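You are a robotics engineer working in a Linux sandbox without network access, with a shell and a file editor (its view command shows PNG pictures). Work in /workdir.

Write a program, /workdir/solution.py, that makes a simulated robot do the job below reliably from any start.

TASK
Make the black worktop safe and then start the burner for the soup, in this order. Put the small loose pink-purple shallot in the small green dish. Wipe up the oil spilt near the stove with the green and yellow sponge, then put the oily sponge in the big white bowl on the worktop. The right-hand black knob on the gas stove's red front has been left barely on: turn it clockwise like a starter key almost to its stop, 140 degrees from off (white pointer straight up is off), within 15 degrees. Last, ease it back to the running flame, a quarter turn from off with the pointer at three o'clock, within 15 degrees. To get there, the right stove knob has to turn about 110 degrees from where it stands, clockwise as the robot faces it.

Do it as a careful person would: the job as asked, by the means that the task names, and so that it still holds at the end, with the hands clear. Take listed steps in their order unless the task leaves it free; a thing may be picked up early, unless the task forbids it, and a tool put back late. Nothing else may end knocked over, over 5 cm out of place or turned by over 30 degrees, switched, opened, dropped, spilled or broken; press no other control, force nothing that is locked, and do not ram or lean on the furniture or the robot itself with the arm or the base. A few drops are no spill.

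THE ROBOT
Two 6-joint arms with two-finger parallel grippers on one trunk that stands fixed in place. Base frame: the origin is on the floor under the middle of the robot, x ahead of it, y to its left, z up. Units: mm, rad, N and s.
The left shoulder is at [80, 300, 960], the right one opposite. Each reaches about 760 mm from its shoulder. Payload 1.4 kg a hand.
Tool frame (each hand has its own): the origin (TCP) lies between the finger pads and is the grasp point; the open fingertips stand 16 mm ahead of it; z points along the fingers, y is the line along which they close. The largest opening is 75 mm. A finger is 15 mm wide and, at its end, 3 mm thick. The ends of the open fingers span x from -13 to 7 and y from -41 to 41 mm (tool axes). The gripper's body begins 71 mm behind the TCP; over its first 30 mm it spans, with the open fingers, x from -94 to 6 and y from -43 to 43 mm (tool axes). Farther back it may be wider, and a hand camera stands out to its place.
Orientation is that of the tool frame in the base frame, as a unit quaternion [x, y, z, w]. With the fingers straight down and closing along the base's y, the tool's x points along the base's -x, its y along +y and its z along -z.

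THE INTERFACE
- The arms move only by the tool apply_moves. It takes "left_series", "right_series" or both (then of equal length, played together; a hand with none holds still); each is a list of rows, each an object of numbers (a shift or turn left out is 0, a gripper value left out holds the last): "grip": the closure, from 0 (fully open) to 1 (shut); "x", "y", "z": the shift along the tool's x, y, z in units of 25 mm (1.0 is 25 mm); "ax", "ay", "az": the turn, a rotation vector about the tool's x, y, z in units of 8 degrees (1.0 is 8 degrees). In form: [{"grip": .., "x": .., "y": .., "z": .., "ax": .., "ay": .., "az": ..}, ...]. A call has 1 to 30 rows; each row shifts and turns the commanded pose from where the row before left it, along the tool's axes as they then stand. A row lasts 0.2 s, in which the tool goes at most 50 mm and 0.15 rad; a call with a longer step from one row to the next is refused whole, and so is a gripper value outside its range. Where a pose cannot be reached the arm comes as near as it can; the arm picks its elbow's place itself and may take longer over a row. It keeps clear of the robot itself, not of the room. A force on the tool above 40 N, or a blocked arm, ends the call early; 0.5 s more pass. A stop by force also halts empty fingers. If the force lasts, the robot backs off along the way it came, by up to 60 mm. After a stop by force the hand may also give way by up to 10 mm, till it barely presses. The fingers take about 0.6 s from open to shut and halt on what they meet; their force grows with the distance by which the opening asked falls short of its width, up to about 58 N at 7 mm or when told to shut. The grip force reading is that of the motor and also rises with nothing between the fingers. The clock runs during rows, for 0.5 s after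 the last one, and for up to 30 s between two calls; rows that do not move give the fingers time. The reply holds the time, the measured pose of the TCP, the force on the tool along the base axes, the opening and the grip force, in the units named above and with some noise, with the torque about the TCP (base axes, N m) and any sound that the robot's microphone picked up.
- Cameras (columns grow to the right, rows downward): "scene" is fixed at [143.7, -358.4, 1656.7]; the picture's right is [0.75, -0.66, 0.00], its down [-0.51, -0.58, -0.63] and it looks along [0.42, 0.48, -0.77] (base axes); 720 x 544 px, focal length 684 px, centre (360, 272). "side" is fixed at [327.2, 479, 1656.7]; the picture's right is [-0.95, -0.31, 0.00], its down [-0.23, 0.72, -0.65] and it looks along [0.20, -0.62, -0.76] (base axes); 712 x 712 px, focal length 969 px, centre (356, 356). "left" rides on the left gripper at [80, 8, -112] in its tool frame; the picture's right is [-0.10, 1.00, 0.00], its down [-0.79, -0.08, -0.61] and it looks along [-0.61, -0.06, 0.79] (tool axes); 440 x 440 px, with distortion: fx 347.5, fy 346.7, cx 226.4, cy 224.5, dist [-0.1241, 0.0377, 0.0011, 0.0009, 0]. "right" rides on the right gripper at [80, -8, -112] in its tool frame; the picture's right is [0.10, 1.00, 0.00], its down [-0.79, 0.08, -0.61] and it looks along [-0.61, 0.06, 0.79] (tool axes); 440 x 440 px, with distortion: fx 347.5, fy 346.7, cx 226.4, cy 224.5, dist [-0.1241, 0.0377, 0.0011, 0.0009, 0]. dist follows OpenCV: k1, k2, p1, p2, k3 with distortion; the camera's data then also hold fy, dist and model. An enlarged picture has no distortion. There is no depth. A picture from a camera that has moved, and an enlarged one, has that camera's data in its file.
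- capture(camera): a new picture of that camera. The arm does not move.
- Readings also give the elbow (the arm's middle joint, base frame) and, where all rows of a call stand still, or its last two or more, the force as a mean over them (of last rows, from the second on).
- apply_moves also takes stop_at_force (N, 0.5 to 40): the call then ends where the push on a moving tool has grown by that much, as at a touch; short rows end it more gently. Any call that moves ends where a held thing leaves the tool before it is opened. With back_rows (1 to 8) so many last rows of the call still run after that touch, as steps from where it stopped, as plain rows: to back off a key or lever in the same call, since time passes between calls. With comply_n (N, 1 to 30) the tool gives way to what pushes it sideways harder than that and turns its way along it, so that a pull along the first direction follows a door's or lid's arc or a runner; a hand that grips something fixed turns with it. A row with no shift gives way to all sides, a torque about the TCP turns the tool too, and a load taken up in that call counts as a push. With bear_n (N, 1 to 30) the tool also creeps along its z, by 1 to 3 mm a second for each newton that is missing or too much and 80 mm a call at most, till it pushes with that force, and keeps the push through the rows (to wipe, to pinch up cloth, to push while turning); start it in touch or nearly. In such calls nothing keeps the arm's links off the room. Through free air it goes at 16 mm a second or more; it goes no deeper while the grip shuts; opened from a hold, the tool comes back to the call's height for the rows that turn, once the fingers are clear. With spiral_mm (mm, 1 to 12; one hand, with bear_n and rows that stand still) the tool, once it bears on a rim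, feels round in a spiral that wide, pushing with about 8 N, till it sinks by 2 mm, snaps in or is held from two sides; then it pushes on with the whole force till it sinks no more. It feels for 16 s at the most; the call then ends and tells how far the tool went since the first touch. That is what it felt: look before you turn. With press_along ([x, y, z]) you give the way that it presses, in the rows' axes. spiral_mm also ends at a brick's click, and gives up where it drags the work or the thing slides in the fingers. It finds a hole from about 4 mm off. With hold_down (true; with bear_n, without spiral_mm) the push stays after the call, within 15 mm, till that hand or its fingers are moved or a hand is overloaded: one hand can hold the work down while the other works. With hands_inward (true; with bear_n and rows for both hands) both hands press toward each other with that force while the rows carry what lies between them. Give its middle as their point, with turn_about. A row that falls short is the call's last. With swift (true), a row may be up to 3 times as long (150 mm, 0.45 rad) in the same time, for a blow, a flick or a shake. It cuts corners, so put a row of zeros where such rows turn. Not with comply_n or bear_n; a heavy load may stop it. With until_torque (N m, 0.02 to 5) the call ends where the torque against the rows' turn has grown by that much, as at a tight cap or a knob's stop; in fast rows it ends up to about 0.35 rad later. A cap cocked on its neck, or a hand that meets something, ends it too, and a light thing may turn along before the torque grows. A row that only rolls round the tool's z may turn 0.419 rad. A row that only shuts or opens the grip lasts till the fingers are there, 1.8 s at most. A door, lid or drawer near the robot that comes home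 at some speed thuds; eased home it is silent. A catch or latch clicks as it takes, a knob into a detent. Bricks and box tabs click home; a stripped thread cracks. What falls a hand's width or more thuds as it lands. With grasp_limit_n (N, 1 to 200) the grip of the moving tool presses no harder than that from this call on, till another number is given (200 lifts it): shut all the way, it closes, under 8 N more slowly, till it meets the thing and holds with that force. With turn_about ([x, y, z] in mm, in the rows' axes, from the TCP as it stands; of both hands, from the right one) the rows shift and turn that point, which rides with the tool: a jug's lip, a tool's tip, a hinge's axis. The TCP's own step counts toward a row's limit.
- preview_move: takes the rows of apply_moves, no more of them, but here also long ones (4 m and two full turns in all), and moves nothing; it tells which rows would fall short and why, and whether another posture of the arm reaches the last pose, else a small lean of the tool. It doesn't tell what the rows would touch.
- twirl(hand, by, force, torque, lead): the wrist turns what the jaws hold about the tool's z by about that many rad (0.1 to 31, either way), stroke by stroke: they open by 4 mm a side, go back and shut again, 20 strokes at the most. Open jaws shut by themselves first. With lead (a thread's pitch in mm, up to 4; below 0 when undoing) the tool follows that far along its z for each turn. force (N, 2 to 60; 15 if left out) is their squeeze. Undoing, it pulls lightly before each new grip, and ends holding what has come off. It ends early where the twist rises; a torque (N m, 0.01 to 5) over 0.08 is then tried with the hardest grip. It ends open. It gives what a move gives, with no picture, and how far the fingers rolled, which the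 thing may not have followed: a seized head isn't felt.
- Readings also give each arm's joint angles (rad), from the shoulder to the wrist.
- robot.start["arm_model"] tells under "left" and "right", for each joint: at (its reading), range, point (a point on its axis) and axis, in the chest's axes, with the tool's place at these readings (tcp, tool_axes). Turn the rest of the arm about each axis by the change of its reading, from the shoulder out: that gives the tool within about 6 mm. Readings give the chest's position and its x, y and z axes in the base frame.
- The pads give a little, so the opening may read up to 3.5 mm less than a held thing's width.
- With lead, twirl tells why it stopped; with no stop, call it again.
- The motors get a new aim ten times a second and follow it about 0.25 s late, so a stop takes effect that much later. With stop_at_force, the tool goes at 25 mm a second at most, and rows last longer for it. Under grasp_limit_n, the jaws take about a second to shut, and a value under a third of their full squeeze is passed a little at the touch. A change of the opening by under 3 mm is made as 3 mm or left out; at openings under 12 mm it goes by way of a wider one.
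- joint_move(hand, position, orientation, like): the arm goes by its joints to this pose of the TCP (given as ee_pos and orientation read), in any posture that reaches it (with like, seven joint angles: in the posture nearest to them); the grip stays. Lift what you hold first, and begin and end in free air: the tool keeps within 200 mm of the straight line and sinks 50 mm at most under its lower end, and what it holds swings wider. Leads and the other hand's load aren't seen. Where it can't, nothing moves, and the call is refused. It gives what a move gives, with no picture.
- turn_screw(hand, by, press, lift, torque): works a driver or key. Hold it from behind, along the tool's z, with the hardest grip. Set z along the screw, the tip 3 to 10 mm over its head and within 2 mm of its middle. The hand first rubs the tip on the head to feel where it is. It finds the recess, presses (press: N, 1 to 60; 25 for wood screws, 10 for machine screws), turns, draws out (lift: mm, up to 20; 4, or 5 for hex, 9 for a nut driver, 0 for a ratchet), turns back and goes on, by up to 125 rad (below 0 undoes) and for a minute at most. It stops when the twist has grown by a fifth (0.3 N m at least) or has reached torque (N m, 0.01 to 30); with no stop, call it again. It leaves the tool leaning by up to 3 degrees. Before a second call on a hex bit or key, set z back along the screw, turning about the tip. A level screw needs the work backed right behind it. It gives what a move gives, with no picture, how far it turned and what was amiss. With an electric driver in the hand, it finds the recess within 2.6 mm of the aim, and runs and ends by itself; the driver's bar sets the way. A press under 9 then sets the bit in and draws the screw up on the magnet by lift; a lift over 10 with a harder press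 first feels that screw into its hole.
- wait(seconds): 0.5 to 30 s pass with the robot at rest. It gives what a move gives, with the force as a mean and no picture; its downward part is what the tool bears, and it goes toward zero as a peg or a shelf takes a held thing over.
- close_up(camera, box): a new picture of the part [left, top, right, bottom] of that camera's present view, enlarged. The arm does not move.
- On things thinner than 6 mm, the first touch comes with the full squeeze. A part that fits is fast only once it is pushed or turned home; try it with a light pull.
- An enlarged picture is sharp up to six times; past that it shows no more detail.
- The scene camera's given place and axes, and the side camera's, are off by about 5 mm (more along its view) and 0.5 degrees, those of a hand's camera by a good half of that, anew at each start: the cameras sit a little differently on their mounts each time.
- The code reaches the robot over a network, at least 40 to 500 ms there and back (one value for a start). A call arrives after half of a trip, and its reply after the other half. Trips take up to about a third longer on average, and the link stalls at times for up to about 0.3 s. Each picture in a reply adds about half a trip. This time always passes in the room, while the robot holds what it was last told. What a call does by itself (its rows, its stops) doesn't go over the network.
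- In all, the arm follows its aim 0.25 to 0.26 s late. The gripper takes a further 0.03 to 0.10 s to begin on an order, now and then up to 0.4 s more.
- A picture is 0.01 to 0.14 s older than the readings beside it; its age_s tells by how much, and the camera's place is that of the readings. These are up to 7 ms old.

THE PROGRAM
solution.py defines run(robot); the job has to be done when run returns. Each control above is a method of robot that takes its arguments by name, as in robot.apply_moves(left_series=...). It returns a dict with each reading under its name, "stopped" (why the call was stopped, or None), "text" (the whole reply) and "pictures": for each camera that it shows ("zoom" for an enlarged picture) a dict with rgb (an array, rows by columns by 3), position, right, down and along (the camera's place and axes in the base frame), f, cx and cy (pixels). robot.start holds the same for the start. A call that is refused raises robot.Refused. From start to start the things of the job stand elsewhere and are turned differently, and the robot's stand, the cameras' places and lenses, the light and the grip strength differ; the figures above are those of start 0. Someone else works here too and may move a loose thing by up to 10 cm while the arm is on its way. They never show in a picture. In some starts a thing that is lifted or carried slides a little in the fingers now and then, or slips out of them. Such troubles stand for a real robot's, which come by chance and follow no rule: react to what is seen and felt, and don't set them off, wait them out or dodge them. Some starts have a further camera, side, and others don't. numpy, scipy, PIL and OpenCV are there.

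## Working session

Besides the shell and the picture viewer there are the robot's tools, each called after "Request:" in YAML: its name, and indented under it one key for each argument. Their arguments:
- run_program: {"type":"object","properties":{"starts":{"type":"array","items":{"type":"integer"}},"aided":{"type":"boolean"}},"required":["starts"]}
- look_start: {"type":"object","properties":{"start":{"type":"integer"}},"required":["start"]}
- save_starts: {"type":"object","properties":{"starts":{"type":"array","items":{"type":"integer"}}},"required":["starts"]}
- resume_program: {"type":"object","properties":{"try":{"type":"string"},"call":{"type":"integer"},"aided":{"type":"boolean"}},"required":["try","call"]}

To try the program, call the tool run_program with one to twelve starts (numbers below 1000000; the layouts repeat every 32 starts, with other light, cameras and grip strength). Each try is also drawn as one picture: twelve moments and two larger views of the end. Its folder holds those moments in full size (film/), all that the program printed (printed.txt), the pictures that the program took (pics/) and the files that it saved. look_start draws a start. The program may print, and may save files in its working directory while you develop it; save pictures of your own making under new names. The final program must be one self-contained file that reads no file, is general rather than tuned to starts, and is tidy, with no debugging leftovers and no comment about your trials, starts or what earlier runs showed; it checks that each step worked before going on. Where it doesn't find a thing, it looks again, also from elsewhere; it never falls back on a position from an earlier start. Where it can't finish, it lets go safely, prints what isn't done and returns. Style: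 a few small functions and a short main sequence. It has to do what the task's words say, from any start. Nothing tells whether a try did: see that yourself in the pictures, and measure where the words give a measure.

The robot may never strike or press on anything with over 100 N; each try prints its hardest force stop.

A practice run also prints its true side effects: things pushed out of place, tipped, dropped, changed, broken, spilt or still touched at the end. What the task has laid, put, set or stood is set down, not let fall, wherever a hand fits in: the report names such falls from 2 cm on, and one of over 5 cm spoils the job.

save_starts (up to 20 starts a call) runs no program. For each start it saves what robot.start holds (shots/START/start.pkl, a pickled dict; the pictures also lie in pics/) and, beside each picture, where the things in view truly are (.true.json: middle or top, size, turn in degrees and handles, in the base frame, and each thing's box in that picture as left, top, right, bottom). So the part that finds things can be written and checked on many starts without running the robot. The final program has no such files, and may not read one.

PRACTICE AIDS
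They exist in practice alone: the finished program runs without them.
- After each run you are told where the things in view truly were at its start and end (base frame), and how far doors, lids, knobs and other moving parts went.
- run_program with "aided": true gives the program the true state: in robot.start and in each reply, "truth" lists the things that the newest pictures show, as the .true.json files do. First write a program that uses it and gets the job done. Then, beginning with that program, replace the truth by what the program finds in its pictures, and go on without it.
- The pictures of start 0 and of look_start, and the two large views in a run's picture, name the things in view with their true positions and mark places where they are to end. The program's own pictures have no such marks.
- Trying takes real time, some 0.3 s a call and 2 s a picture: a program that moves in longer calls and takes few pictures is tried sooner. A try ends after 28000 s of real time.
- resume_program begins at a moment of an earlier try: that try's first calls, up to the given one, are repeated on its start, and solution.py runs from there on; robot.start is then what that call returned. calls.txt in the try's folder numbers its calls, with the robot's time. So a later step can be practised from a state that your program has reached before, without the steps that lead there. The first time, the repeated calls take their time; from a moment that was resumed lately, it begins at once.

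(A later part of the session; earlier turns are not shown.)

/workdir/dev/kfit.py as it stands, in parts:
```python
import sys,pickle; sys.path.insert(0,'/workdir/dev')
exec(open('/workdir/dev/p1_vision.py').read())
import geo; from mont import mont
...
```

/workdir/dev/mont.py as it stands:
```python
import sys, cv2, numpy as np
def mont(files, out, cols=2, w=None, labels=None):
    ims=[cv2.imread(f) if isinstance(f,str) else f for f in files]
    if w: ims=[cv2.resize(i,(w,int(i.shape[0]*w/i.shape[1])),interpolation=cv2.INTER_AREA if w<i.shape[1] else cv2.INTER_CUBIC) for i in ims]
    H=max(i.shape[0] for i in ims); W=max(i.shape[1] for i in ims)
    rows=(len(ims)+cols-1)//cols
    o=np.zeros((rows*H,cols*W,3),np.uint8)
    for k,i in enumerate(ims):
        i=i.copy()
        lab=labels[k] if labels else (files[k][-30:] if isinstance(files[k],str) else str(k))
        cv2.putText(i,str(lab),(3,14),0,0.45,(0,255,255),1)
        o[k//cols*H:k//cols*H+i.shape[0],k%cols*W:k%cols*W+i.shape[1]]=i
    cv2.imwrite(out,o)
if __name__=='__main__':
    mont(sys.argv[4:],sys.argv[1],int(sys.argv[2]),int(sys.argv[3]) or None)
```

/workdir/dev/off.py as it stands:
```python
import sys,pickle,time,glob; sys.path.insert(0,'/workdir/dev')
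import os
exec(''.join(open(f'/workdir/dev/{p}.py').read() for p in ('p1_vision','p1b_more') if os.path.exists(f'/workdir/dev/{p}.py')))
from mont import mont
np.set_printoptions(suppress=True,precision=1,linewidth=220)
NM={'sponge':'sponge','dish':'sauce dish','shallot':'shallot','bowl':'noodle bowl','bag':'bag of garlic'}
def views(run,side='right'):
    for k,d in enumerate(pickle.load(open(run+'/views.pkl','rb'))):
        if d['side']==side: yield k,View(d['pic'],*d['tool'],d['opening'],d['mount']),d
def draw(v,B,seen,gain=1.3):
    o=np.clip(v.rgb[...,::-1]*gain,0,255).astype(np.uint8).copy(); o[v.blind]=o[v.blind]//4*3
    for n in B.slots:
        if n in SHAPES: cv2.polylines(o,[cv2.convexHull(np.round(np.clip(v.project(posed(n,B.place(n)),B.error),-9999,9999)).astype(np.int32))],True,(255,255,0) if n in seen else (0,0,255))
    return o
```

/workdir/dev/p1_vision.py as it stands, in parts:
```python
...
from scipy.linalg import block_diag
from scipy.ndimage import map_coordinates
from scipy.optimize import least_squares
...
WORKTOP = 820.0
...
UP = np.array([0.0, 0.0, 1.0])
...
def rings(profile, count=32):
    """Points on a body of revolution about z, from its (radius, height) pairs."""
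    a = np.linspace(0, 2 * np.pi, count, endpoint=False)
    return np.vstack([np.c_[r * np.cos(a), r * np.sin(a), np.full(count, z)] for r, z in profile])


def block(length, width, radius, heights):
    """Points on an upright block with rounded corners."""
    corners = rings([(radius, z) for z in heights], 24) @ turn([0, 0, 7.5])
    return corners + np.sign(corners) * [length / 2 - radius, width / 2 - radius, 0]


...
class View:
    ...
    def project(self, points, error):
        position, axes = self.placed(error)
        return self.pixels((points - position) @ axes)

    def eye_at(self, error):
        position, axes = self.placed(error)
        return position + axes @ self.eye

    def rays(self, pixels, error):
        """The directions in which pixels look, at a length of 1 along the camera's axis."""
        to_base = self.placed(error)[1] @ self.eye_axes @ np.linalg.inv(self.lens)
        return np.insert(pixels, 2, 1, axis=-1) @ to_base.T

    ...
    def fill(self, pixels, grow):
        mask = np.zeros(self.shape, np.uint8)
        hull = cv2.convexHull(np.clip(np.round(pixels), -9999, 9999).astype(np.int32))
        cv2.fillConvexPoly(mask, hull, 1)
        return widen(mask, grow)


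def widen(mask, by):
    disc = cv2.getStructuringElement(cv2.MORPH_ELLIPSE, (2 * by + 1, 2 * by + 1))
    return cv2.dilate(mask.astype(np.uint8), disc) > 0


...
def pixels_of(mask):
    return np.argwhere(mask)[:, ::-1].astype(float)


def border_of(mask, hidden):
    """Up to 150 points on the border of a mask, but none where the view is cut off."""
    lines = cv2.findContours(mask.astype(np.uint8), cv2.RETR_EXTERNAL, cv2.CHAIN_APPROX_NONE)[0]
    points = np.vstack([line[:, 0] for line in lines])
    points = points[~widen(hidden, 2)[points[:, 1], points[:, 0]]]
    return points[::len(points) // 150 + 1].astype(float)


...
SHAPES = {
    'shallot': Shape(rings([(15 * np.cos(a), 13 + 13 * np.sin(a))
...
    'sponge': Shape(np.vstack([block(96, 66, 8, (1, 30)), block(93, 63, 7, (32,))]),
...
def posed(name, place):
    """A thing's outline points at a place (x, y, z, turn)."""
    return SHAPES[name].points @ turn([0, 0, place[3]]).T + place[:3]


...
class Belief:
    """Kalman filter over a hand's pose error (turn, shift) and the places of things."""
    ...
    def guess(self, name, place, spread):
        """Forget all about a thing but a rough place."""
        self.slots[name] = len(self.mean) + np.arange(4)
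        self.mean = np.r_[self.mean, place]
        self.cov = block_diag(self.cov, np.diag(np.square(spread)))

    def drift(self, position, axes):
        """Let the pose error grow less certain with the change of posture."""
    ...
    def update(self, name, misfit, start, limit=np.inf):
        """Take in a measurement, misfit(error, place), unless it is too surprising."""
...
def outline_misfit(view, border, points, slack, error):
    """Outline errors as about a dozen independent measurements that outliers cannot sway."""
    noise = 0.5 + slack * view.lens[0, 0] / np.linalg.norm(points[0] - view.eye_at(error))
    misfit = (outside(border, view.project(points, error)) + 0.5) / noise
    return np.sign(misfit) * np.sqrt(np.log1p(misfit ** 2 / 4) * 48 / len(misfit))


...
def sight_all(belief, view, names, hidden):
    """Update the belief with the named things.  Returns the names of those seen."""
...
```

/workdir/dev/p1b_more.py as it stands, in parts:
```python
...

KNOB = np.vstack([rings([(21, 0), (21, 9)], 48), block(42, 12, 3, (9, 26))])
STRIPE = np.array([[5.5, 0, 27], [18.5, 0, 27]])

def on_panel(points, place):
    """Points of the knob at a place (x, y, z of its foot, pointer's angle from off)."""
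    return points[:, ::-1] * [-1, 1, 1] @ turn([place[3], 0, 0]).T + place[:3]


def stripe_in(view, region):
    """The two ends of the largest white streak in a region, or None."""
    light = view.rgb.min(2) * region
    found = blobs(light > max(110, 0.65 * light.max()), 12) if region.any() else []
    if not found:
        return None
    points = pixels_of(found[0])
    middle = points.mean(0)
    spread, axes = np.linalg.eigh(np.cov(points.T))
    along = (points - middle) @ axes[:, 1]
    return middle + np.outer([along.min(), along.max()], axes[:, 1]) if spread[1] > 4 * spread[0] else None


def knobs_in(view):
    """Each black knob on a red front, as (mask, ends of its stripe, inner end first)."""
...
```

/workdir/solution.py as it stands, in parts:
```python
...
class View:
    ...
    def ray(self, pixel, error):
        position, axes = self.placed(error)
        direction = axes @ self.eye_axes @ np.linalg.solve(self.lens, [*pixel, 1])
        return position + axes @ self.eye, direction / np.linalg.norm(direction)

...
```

View /workdir/dev/m1.png

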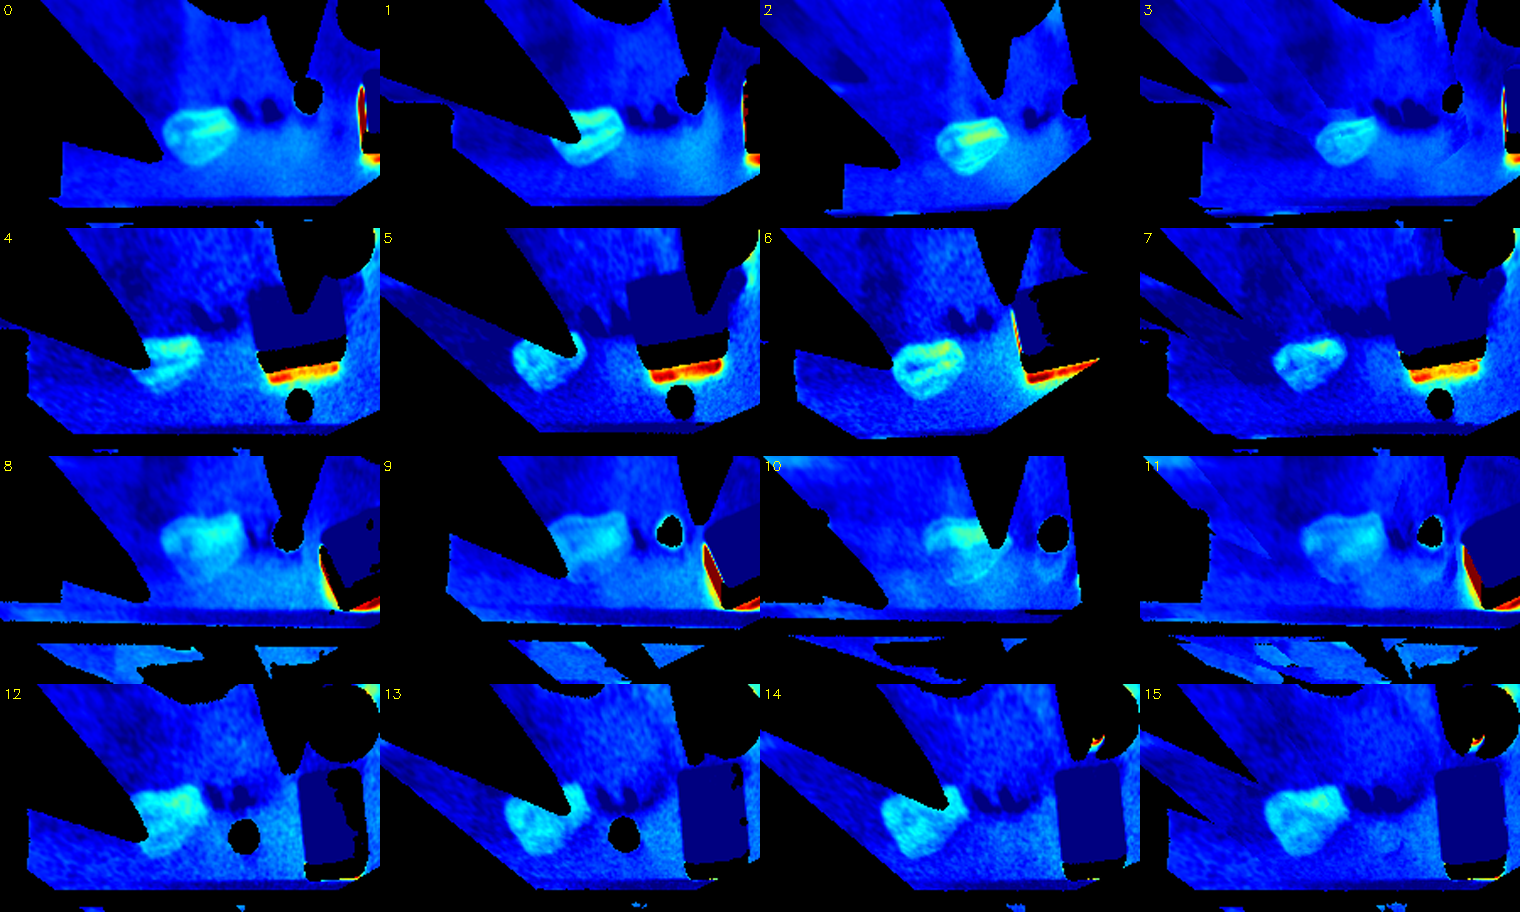

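```bash
cd /workdir && cat > dev/t5.py <<'E'
exec(open('/workdir/dev/off.py').read())
GRID=np.stack(np.meshgrid(np.arange(450,720,2.),np.arange(-250,200,2.),[820.],indexing='ij'),-1)[:,:,0]
ims=[]
for run,ks in (('runs/006_start26',(1,3)),('runs/006_start29',(3,)),('runs/006_start2',(1,3)),('runs/005_start0',(1,))):
    B=Belief()
    for k,v,d in views(run):
        if k>max(ks): break
        sight_all(B,v,list(SHAPES),v.blind)
        if k not in ks: continue
        K=np.array(d['truth']['right stove knob']['centre']); rel=GRID[...,:2]-K[:2]-[-48,-190]
        rgb=cv2.GaussianBlur(v.rgb,(0,0),1.2); rgb[widen(v.blind|(v.rgb.max(2)>120),3)]=np.nan
        uv=v.project(GRID,B.error).astype(np.float32); m=cv2.remap(rgb,uv[...,0],uv[...,1],1,borderValue=(np.nan,)*3)
        def at(dx,dy): return np.nanmean(m[np.linalg.norm(rel-[dx,dy],axis=2)<12],0)
        print(run,k,'oil',at(12,-10),at(-20,5),'brown',at(-35,-70),'left',at(-20,65),'far',at(60,-30))
        r,g,b=cv2.split(m)
        for sc in (g-b, 2*g-r-b, 3*g-2*r-b, (g-b)/(g+10)*70):
            sc=sc-np.nanmedian(sc); o=cv2.applyColorMap(np.clip(np.nan_to_num(sc)*10+40,0,255).astype(np.uint8),cv2.COLORMAP_JET); o[np.isnan(sc)]=0; ims.append(o[::-1,::-1][20:,50:190].copy())
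mont(ims,'/workdir/dev/m1.png',8,200)
E
rm dev/m1.png; python3 dev/t5.py 2>/dev/null
```

```text
runs/006_start26 1 oil [41.4 41.5 33.3] [38.2 38.1 32.4] brown [38.6 38.1 34.2] left [27.3 26.7 25.4] far [39.2 38.8 37.1]
runs/006_start26 3 oil [49.9 49.8 40.9] [54.7 54.7 47.9] brown [45.6 45.  40.8] left [24.7 22.1 21.9] far [27.1 26.5 25.6]
runs/006_start29 3 oil [50.2 50.4 40.9] [55.1 55.3 48.1] brown [56.5 56.3 53.1] left [33.6 31.9 31.7] far [50.2 52.8 53.5]
runs/006_start2 1 oil [37.3 37.8 30.6] [47.7 48.  43.4] brown [40.9 41.2 36.8] left [23.3 22.  22.4] far [41.8 42.  39.9]
runs/006_start2 3 oil [45.9 48.1 40.1] [50.8 53.1 47.4] brown [52.9 54.8 51.5] left [16.4 14.5 13.9] far [nan nan nan]
runs/005_start0 1 oil [38.  38.6 30.2] [47.2 47.6 41.6] brown [43.9 43.2 39. ] left [28.4 27.5 26.7] far [47.4 47.1 44.5]
```

View /workdir/dev/m1.png

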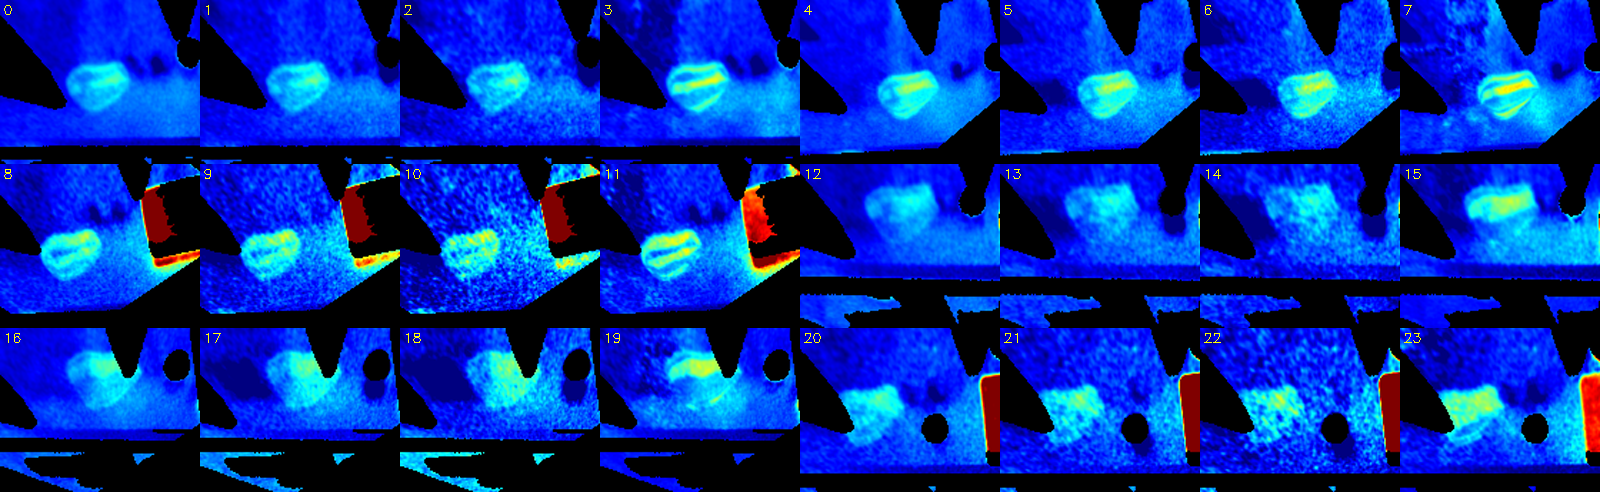

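```bash
cd /workdir && python3 - <<'E'
s=open('dev/p1b_more.py').read()
s=s.replace("""KNOB = np.vstack([rings([(21, 0), (21, 9)], 48), block(42, 12, 3, (9, 26))])
STRIPE = np.array([[5.5, 0, 27], [18.5, 0, 27]])""","""KNOB = np.vstack([rings([(21, -3), (21, 0)], 48), block(40, 12, 3, (0, 14))])
STRIPE = np.array([[5.2, 0, 15], [19, 0, 15]])""").replace("(x, y, z of its foot,","(x, y, z of its disc's face,")
s=s.replace("light > max(110, 0.65 * light.max())","light > (light.max() + np.median(light[region])) / 2")
s+='''

def sight_knob(belief, view):
    """Update the belief with the right-most knob in a view.  Returns whether one was seen."""
    belief.drift(*view.tool)
    error, known, seen = belief.error, belief.place('knob'), []
    for mask, stripe in knobs_in(view):
        distance = 21 * view.lens[0, 0] / np.sqrt(mask.sum() / np.pi)
        middle = view.eye_at(error) + distance * view.rays(pixels_of(mask).mean(0), error)
        place, border = np.r_[middle, pointer_angle(view, stripe, error)], border_of(mask, view.blind)
        if len(border) < 30:
            continue

        def misfit(error, where, border=border, stripe=stripe):
            ends = view.project(on_panel(STRIPE, where), error) - stripe
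            return np.r_[outline_misfit(view, border, on_panel(KNOB, where), 0.4, error),
                         ends.ravel() / 1.5]
        fit = least_squares(lambda where: misfit(error, where), place, max_nfev=30)
        if fit.cost < 15 and (known is None or np.linalg.norm(fit.x[:3] - known[:3]) < 60):
            seen.append((fit.x, misfit))
    if seen:
        place, misfit = min(seen, key=lambda found: found[0][1])
        if known is None or not belief.update('knob', misfit, place, limit=25):
            belief.guess('knob', place, (60, 60, 60, 30))
            belief.update('knob', misfit, place)
    return bool(seen)


def pointer_angle(view, stripe, error):
    """The pointer's angle, clockwise from straight up, from the ends of its stripe."""
    inner, outer = (ray / ray[0] for ray in view.rays(stripe, error))
    return np.degrees(np.arctan2(inner[1] - outer[1], outer[2] - inner[2]))


# ---------------------------------------------------------------- the oil

CELLS = np.mgrid[440:760:2, -300:240:2, WORKTOP:WORKTOP + 1].transpose(1, 2, 3, 0)[:, :, 0]


def oil_map(belief, view, hidden):
    """How much yellower than its surroundings each cell of the worktop is; nan if unseen."""
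    for name in set(belief.slots) & set(SHAPES):
        points = posed(name, belief.place(name))
        mirrored = points * [1, 1, -1] + 2 * WORKTOP * UP
        hidden = hidden | view.fill(view.project(np.vstack([points, mirrored]), belief.error), 8)
    r, g, b = cv2.split(cv2.GaussianBlur(view.rgb, (0, 0), 1.2))
    score = np.minimum(r, g) - b
    score[widen(hidden | (view.rgb.max(2) > 130), 4)] = np.nan
    where = view.project(CELLS, belief.error).astype(np.float32)
    score = cv2.remap(score, where, None, cv2.INTER_LINEAR, borderValue=np.nan)
    nearest = distance_transform_edt(np.isnan(score), return_indices=True)[1]
    levels = np.clip(np.nan_to_num(score[tuple(nearest)]) * 5 + 100, 0, 255).astype(np.uint8)
    return score - (cv2.medianBlur(levels, 61) - 100.0) / 5
'''
open('dev/p1b_more.py','w').write(s)
s=open('dev/p1_vision.py').read()
s=s.replace("import map_coordinates","import distance_transform_edt, map_coordinates")
open('dev/p1_vision.py','w').write(s)
E
cat > dev/t4.py <<'E'
exec(open('/workdir/dev/off.py').read())
ims=[]
for run,ks in (('runs/006_start26',(1,2,3)),('runs/006_start29',(1,2,3)),('runs/006_start2',(1,2,3)),('runs/005_start0',(1,2,13,28))):
    B=Belief(); maps=[]
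    for k,v,d in views(run):
        if k>max(ks): break
        if 'after' in d: sight_all(B,v,list(SHAPES),v.blind)
        if k in ks: maps.append(oil_map(B,v,v.blind))
    for m in (maps+[np.nanmean(maps,0)])[:4]:
        o=cv2.applyColorMap(np.clip(np.nan_to_num(m)*20+60,0,255).astype(np.uint8),cv2.COLORMAP_JET); o[np.isnan(m)]=0; ims.append(o[::-1,::-1].copy())
mont(ims,'/workdir/dev/m1.png',4,340)
for run in ('runs/006_start26','runs/006_start29','runs/006_start2'):
    B=Belief()
    for j,(k,v,d) in enumerate(views(run,'left')):
        if j<6: print(sight_knob(B,v),B.error,B.place('knob')-np.r_[d['truth']['right stove knob']['centre'],30] if B.slots else None)
E
rm dev/m1.png; python3 dev/t4.py 2>&1 | grep -v -i -E "warn|nanmean"
```

```text
False [0. 0. 0. 0. 0. 0.] None
True [-0.   2.7  1.4  0.  -0.   0.1] [ 0.7 -2.5 10.1  3.7]
True [-0.6  4.1  0.9  1.6 -0.8 -1. ] [-5.9 -2.7 10.2  1.3]
True [ 0.2  4.   2.2  2.  -1.  -1.6] [-5.4  0.4 10.5  2.4]
True [ 0.8  3.7  1.7  2.  -0.6 -1.9] [-5.7 -0.7 11.1  2.3]
True [ 1.3  3.9  1.3  2.3  0.3 -2.1] [-6.8 -2.  10.6  2.2]
True [-0.  -0.8  1.3 -0.  -0.  -0. ] [-4.3  2.7  0.9  2. ]
True [ 1.  -0.4  1.2 -0.   0.1  0.4] [-4.9  3.4 -2.9  3.4]
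True [ 1.4 -0.7  1.9 -0.8  0.1  1. ] [-2.8  5.2 -3.8  3.4]
True [ 0.3 -0.6  1.7 -1.2  0.2  1.2] [-2.2  3.6 -3.7  2.1]
True [ 0.3 -0.5  1.6 -1.6  0.3  1. ] [-1.6  3.4 -3.7  1.8]
True [ 0.3 -0.6  1.6 -1.7  0.4  0.9] [-1.4  3.1 -3.4  1.4]
False [0. 0. 0. 0. 0. 0.] None
True [-0.   2.9  1.5  0.  -0.   0.1] [-0.8 -0.7 10.8  4.2]
True [-0.9  4.3  1.2  1.2 -0.3 -0.8] [-6.6 -1.9 10.4  1.3]
True [-0.7  4.1  1.9  1.2 -0.3 -1. ] [-5.9 -0.3 11.   1.9]
True [-0.2  4.   1.5  1.   0.1 -1.4] [-5.8 -1.3 11.3  1.7]
True [-0.3  4.3  1.1  1.3  0.9 -1.5] [-6.8 -2.8 10.9  1.4]
```

View /workdir/dev/m1.png

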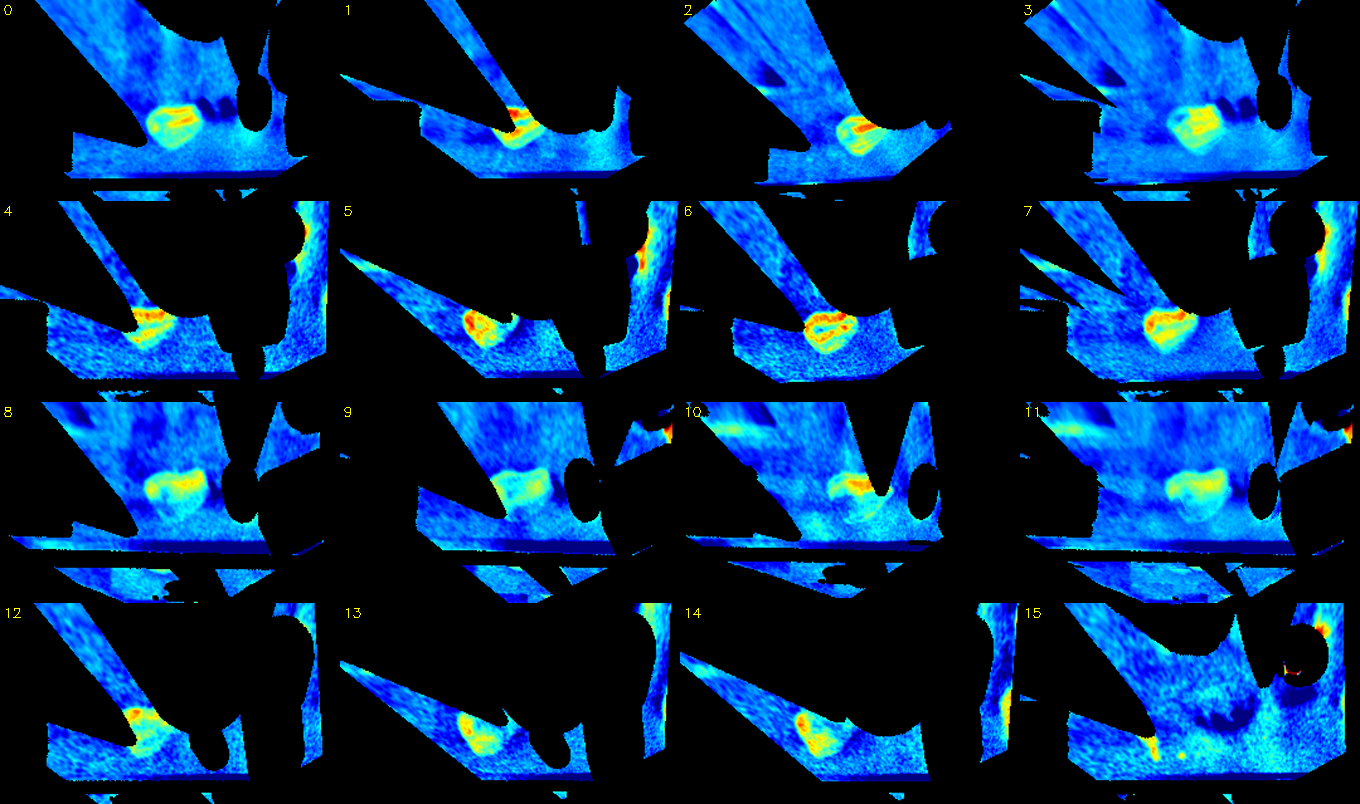

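```bash
cd /workdir; ls; ls dev; cat dev/p1_vision.py
```

```text
dev
pics
runs
shots
solution.py
start0
bfit.py
calib.py
devlog.py
e1.py
e2.py
fing.py
geo.py
kfit.py
lib0.py
m1.png
m2.png
mont.py
off.py
p1_vision.py
p1b_more.py
p2_hand.py
summ.py
summ2.py
t1.py
t2.py
t3.py
t4.py
t5.py
tv.py
x1.py
x2.py
"""Shallot into the dish, oil wiped up, sponge into the bowl, burner started.

Lengths are in mm, angles in degrees, places in the base frame.  The arms read their own
pose a few degrees wrong, so each hand keeps a Kalman filter over that error and over the
places of the things that its camera sees, and it steers by the filtered values.
"""
from collections import namedtuple
from itertools import product

import cv2
import numpy as np
from scipy.linalg import block_diag
from scipy.ndimage import distance_transform_edt, map_coordinates
from scipy.optimize import least_squares
from scipy.spatial.transform import Rotation

WORKTOP = 820.0
OPEN = 75.0
UP = np.array([0.0, 0.0, 1.0])


class Trouble(Exception):
    """A step cannot be finished."""


# ---------------------------------------------------------------- geometry

def turn(vector):
    return Rotation.from_rotvec(np.radians(vector)).as_matrix()


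def turn_between(start, end):
    """The rotation vector, in the axes of start, that takes it to end."""
    return np.degrees(Rotation.from_matrix(start.T @ end).as_rotvec())


def lean(heading, tilt, roll=0.0, cant=0.0):
    """Tool axes with the fingers tilted from straight down toward a compass heading."""
    return (turn([0, 0, heading]) @ turn([cant, 0, 0]) @ turn([0, 180 - tilt, 0])
            @ turn([0, 0, roll]))


def rings(profile, count=32):
    """Points on a body of revolution about z, from its (radius, height) pairs."""
    a = np.linspace(0, 2 * np.pi, count, endpoint=False)
    return np.vstack([np.c_[r * np.cos(a), r * np.sin(a), np.full(count, z)] for r, z in profile])


def block(length, width, radius, heights):
    """Points on an upright block with rounded corners."""
    corners = rings([(radius, z) for z in heights], 24) @ turn([0, 0, 7.5])
    return corners + np.sign(corners) * [length / 2 - radius, width / 2 - radius, 0]


def outside(points, polygon):
    """How far 2D points lie outside the convex hull of a polygon (negative inside)."""
    hull = polygon[cv2.convexHull(polygon.astype(np.float32), returnPoints=False)[:, 0]]
    normals = (np.roll(hull, -1, 0) - hull)[:, ::-1] * [1, -1]
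    normals /= np.linalg.norm(normals, axis=1, keepdims=True) + 1e-9
    return (points @ normals.T - (hull * normals).sum(1)).max(1)


def fingers(opening):
    """Corner points of the two fingers, in the tool frame."""
    h = opening / 2
    one = np.array([[7, h, 16], [7, h + 3, 16], [-7, h, 15], [-7, h + 3, 15],
                    [7, h, -62], [7, h + 27, -62], [-62, h, -62], [-62, h + 27, -62]])
    return [one, one * [1, -1, 1]]


# ---------------------------------------------------------------- pictures

class View:
    """A hand camera's picture, undistorted and white-balanced, and where it was taken."""

    def __init__(self, picture, position, axes, opening, mount):
        self.tool = position, axes
        self.lens = np.array([[picture['f'], 0, picture['cx']],
                              [0, picture['fy'], picture['cy']], [0, 0, 1]])
        self.eye = (picture['position'] - position) @ axes + mount
        self.eye_axes = axes.T @ np.c_[picture['right'], picture['down'], picture['along']]
        rgb = cv2.undistort(picture['rgb'], self.lens, np.array(picture['dist'], float))
        self.shape = rgb.shape[:2]
        body = np.array(list(product((-94, 8), (-70, 70), (-64, -80))))
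        self.blind = np.any([self.fill(self.pixels(part), 4) for part in fingers(opening) + [body]], 0)
        self.blind[:3] = self.blind[-3:] = self.blind[:, :3] = self.blind[:, -3:] = True
        grey = np.median(rgb[self.fill(self.pixels(body), 0)], 0) + 1
        self.rgb = cv2.GaussianBlur((rgb * (grey.mean() / grey)).astype(np.float32), (0, 0), 0.8)

    def pixels(self, points):
        """Where points of the tool frame lie in the picture."""
        seen = (points - self.eye) @ self.eye_axes @ self.lens.T
        return seen[..., :2] / np.maximum(seen[..., 2:], 5.0)

    def placed(self, error):
        """The tool's true position and axes, given the error of its reading."""
        return self.tool[0] + error[3:6], turn(error[:3]) @ self.tool[1]

    def project(self, points, error):
        position, axes = self.placed(error)
        return self.pixels((points - position) @ axes)

    def eye_at(self, error):
        position, axes = self.placed(error)
        return position + axes @ self.eye

    def rays(self, pixels, error):
        """The directions in which pixels look, at a length of 1 along the camera's axis."""
        to_base = self.placed(error)[1] @ self.eye_axes @ np.linalg.inv(self.lens)
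        return np.insert(pixels, 2, 1, axis=-1) @ to_base.T

    def on_level(self, pixel, height, error):
        """The point at this height that a pixel shows."""
        origin, direction = self.eye_at(error), self.rays(pixel, error)
        return origin + direction * (height - origin[2]) / min(direction[2], -1e-3)

    def fill(self, pixels, grow):
        mask = np.zeros(self.shape, np.uint8)
        hull = cv2.convexHull(np.clip(np.round(pixels), -9999, 9999).astype(np.int32))
        cv2.fillConvexPoly(mask, hull, 1)
        return widen(mask, grow)


def widen(mask, by):
    disc = cv2.getStructuringElement(cv2.MORPH_ELLIPSE, (2 * by + 1, 2 * by + 1))
    return cv2.dilate(mask.astype(np.uint8), disc) > 0


def find_mount(view):
    """How far the camera sits off its given place, from the open fingers' outline."""
    z, t = np.linspace(-22, 12, 14), np.linspace(3, 50, 16)
    edges = [np.c_[0.73 * z - 16.9, 0 * z + 37.5, z],
             np.c_[0 * t + 6.5, 40.1 + 0.043 * t + 0.0046 * t * t, 16 - t],
             np.array([[6.5, y, 13.5] for y in (38.2, 39.0, 39.8)])]
    edges += [edge * [1, -1, 1] for edge in edges]
    along = np.vstack([np.gradient(view.pixels(edge), axis=0) for edge in edges])
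    along /= np.linalg.norm(along, axis=1, keepdims=True)
    slopes = np.gradient(cv2.GaussianBlur(np.log(view.rgb.mean(2) + 10), (0, 0), 0.9))
    best = np.zeros(3)
    for step, count in ((1.0, 9), (0.3, 3)):
        offsets = best + step * np.array(list(product(range(-count, count + 1), repeat=3)))
        where = view.pixels(np.vstack(edges) - offsets[:, None]).T[::-1]
        down, right = (map_coordinates(slope, where, order=1).T for slope in slopes)
        contrast = np.sqrt(abs(down * along[:, 0] - right * along[:, 1])).sum(1)
        best = offsets[np.argmax(contrast - 0.02 * (offsets ** 2).sum(1))]
    return best


def strong(score, floor):
    """Where a colour score stands out, with the border at half of its local peak."""
    return score > np.maximum(floor, 0.5 * cv2.dilate(score, np.ones((7, 7))))


def closed(mask, size):
    return cv2.morphologyEx(mask.astype(np.uint8), cv2.MORPH_CLOSE, np.ones((size, size))) > 0


def blobs(mask, least):
    """The connected parts of a mask that have this many pixels, the largest first."""
    _, labels, stats, _ = cv2.connectedComponentsWithStats(mask.astype(np.uint8))
    areas = stats[1:, cv2.CC_STAT_AREA]
    return [labels == i + 1 for i in np.argsort(-areas) if areas[i] >= least]


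def pixels_of(mask):
    return np.argwhere(mask)[:, ::-1].astype(float)


def border_of(mask, hidden):
    """Up to 150 points on the border of a mask, but none where the view is cut off."""
    lines = cv2.findContours(mask.astype(np.uint8), cv2.RETR_EXTERNAL, cv2.CHAIN_APPROX_NONE)[0]
    points = np.vstack([line[:, 0] for line in lines])
    points = points[~widen(hidden, 2)[points[:, 1], points[:, 0]]]
    return points[::len(points) // 150 + 1].astype(float)


def pink(rgb):
    r, g, b = cv2.split(rgb)
    return strong(r - g, np.maximum(22, 0.15 * r)) & (abs(g - b) < 0.7 * (r - g))


def green(rgb):
    r, g, b = cv2.split(rgb)
    return strong(g - r, np.maximum(9, 0.12 * g)) & (g > b)


def yellow(rgb):
    r, g, b = cv2.split(rgb)
    return strong(np.minimum(r, g) - b, np.maximum(32, 0.2 * g)) & (r < 1.35 * g) & (g < 1.2 * r)


def white(rgb):
    return strong(rgb.min(2) - 40, 35) & (rgb.max(2) < 1.3 * rgb.min(2))


# ---------------------------------------------------------------- things on the worktop

# A thing's outline points (origin under its middle), its colours, the turns from which to
# start fitting it, and by how many mm its true outline may differ from the points.
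Shape = namedtuple('Shape', 'points colours turns slack')
SHAPES = {
    'shallot': Shape(rings([(15 * np.cos(a), 13 + 13 * np.sin(a))
                            for a in np.linspace(-1.4, 1.4, 11)], 20), [pink], [0], 1.5),
    'sponge': Shape(np.vstack([block(96, 66, 8, (1, 30)), block(93, 63, 7, (32,))]),
                    [green, yellow], range(0, 180, 30), 0.6),
    'dish': Shape(rings([(38, 22), (37, 19), (16, 1)]), [green], [0], 0.8),
    'bowl': Shape(rings([(89, 85), (67, 40), (33, 2)], 48), [white], [0], 2.0),
    'bag': Shape(rings([(30, 2), (44, 20), (44, 42), (28, 66), (14, 80)]), [white], [0], 8.0),
}


def posed(name, place):
    """A thing's outline points at a place (x, y, z, turn)."""
    return SHAPES[name].points @ turn([0, 0, place[3]]).T + place[:3]


def judge(view, mask, hidden, pixels):
    """What share of an outline is in view, and how well a mask fills it and ends there."""
    inside = view.fill(pixels, 0)
    whole = cv2.contourArea(cv2.convexHull(pixels.astype(np.float32)))
    seen = inside & ~hidden
    inner = seen & widen(~inside, 5) & ~widen(~inside, 1)
    outer = widen(inside, 6) & ~widen(inside, 2) & ~hidden
    if min(inner.sum(), outer.sum()) < 30:
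        return 0.0, 0.0
    return seen.sum() / whole, min(mask[seen].mean(), mask[inner].mean()) - mask[outer].mean()


def fit_outline(view, name, border, place, error):
    """Shift and turn a thing on the worktop till its outline lies on the border points."""
    def misfit(v):
        return outside(border, view.project(posed(name, place + np.insert(v, 2, 0)), error))
    change = np.zeros(3)
    for scale in (8, 2):
        change = least_squares(lambda v: np.r_[misfit(v), v / 100], change, loss='cauchy',
                               f_scale=scale, max_nfev=15).x
    return place + np.insert(change, 2, 0)


def best_fit(view, name, trials, hidden, error, share, match):
    """The best (place, border) from trials of (blob, first place) that is good enough."""
    best = None
    for blob, first in trials:
        border = border_of(blob, hidden)
        if len(border) >= 20:
            place = fit_outline(view, name, border, first, error)
            pixels = view.project(posed(name, place), error)
            in_view, score = judge(view, blob, hidden, pixels)
            if in_view > share and score > match:
                near = abs(outside(border, pixels)) < 4 + 0.05 * np.ptp(pixels, axis=0).max()
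                best, match = (place, border[near]), score
    return best


def search(view, name, parts, colours, hidden, error):
    """Look for a thing all over the worktop, which takes a clear view of it."""
    trials, shape = [], SHAPES[name]
    for blob in parts:
        middle = view.on_level(pixels_of(blob).mean(0), WORKTOP + shape.points[:, 2].mean(), error)
        first = np.r_[middle[:2], WORKTOP, 0]
        size = view.fill(view.project(posed(name, first), error), 0).sum()
        if (440 < first[0] < 900 and abs(first[1]) < 500 and 0.5 < blob.sum() / (size + 1) < 2.5
                and min(colour[blob].mean() for colour in colours) > 0.03):
            trials += [(blob, first + [0, 0, 0, angle]) for angle in shape.turns]
    return best_fit(view, name, trials, hidden, error, 0.8, 0.8 - 0.04 * shape.slack)


class Belief:
    """Kalman filter over a hand's pose error (turn, shift) and the places of things."""

    SPREAD = np.array([3.5, 3.5, 3.5, 6.0, 6.0, 6.0])

    def __init__(self):
        self.mean, self.cov = np.zeros(6), np.diag(self.SPREAD ** 2)
        self.slots = {}
        self.tool = None

    @property
    def error(self):
        return self.mean[:6]

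    def place(self, name):
        return self.mean[self.slots[name]] if name in self.slots else None

    def forget(self, name):
        self.slots.pop(name, None)

    def guess(self, name, place, spread):
        """Forget all about a thing but a rough place."""
        self.slots[name] = len(self.mean) + np.arange(4)
        self.mean = np.r_[self.mean, place]
        self.cov = block_diag(self.cov, np.diag(np.square(spread)))

    def drift(self, position, axes):
        """Let the pose error grow less certain with the change of posture."""
        if self.tool is not None:
            way = np.linalg.norm(position - self.tool[0])
            angle = np.linalg.norm(turn_between(self.tool[1], axes))
            change = np.repeat([0.15 + 0.002 * way + 0.015 * angle,
                                0.3 + 0.012 * way + 0.04 * angle], 3)
            kept = np.ones(len(self.mean))
            kept[:6] = np.exp(-0.5 * (change / self.SPREAD) ** 2)
            self.mean, self.cov = self.mean * kept, self.cov * np.outer(kept, kept)
            self.cov[:6, :6] += np.diag((1 - kept[:6] ** 2) * self.SPREAD ** 2)
        self.tool = position, axes

    def update(self, name, misfit, start, limit=np.inf):
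        """Take in a measurement, misfit(error, place), unless it is too surprising."""
        slot = np.r_[0:6, self.slots[name]]
        mean, cov = self.mean[slot], self.cov[np.ix_(slot, slot)]
        root = np.linalg.cholesky(cov)

        def residuals(v):
            state = mean + root @ v
            return np.r_[misfit(state[:6], state[6:]), v]
        fit = least_squares(residuals, np.linalg.solve(root, np.r_[mean[:6], start] - mean),
                            max_nfev=30)
        if 2 * fit.cost - np.sum(misfit(mean[:6], start) ** 2) > limit:
            return False
        gain = self.cov[:, slot] @ np.linalg.inv(cov)
        narrowed = root @ np.linalg.inv(fit.jac.T @ fit.jac) @ root.T
        self.mean += gain @ root @ fit.x
        self.cov += gain @ (narrowed - cov) @ gain.T
        return True


def outline_misfit(view, border, points, slack, error):
    """Outline errors as about a dozen independent measurements that outliers cannot sway."""
    noise = 0.5 + slack * view.lens[0, 0] / np.linalg.norm(points[0] - view.eye_at(error))
    misfit = (outside(border, view.project(points, error)) + 0.5) / noise
    return np.sign(misfit) * np.sqrt(np.log1p(misfit ** 2 / 4) * 48 / len(misfit))


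def sight(belief, view, name, hidden):
    """Update the belief with one thing in a view.  Returns whether it was seen."""
    shape, known, found = SHAPES[name], belief.place(name), None
    colours = [colour(view.rgb) for colour in shape.colours]
    mask = closed(np.any(colours, 0), 7) & ~hidden
    parts = blobs(mask, 100)
    if known is not None:
        pixels = view.project(posed(name, known), belief.error)
        there = view.fill(pixels, 0)
        trials = [(blob, known) for blob in parts if (blob & there).sum() > 50]
        found = best_fit(view, name, trials, hidden, belief.error, 0.45, 0.65)
        in_view, score = judge(view, mask, hidden, pixels)
        if found is None and in_view > 0.6 and score < 0.3:
            belief.forget(name)
    found = found or search(view, name, parts, colours, hidden, belief.error)
    if found is None:
        return False
    place, border = found
    if known is not None:
        place[3] = known[3] + (place[3] - known[3] + 90) % 180 - 90

    def misfit(error, where):
        return outline_misfit(view, border, posed(name, where), shape.slack, error)
    if name not in belief.slots or not belief.update(name, misfit, place, limit=25):
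        belief.guess(name, place, (60, 60, 0.3, 30))
        belief.update(name, misfit, place)
    return True


def sight_all(belief, view, names, hidden):
    """Update the belief with the named things.  Returns the names of those seen."""
    seen = []
    belief.drift(*view.tool)
    for name in names:
        if sight(belief, view, name, hidden):
            seen.append(name)
        if name in belief.slots:
            hidden = hidden | view.fill(view.project(posed(name, belief.place(name)), belief.error), 3)
    return seen
```

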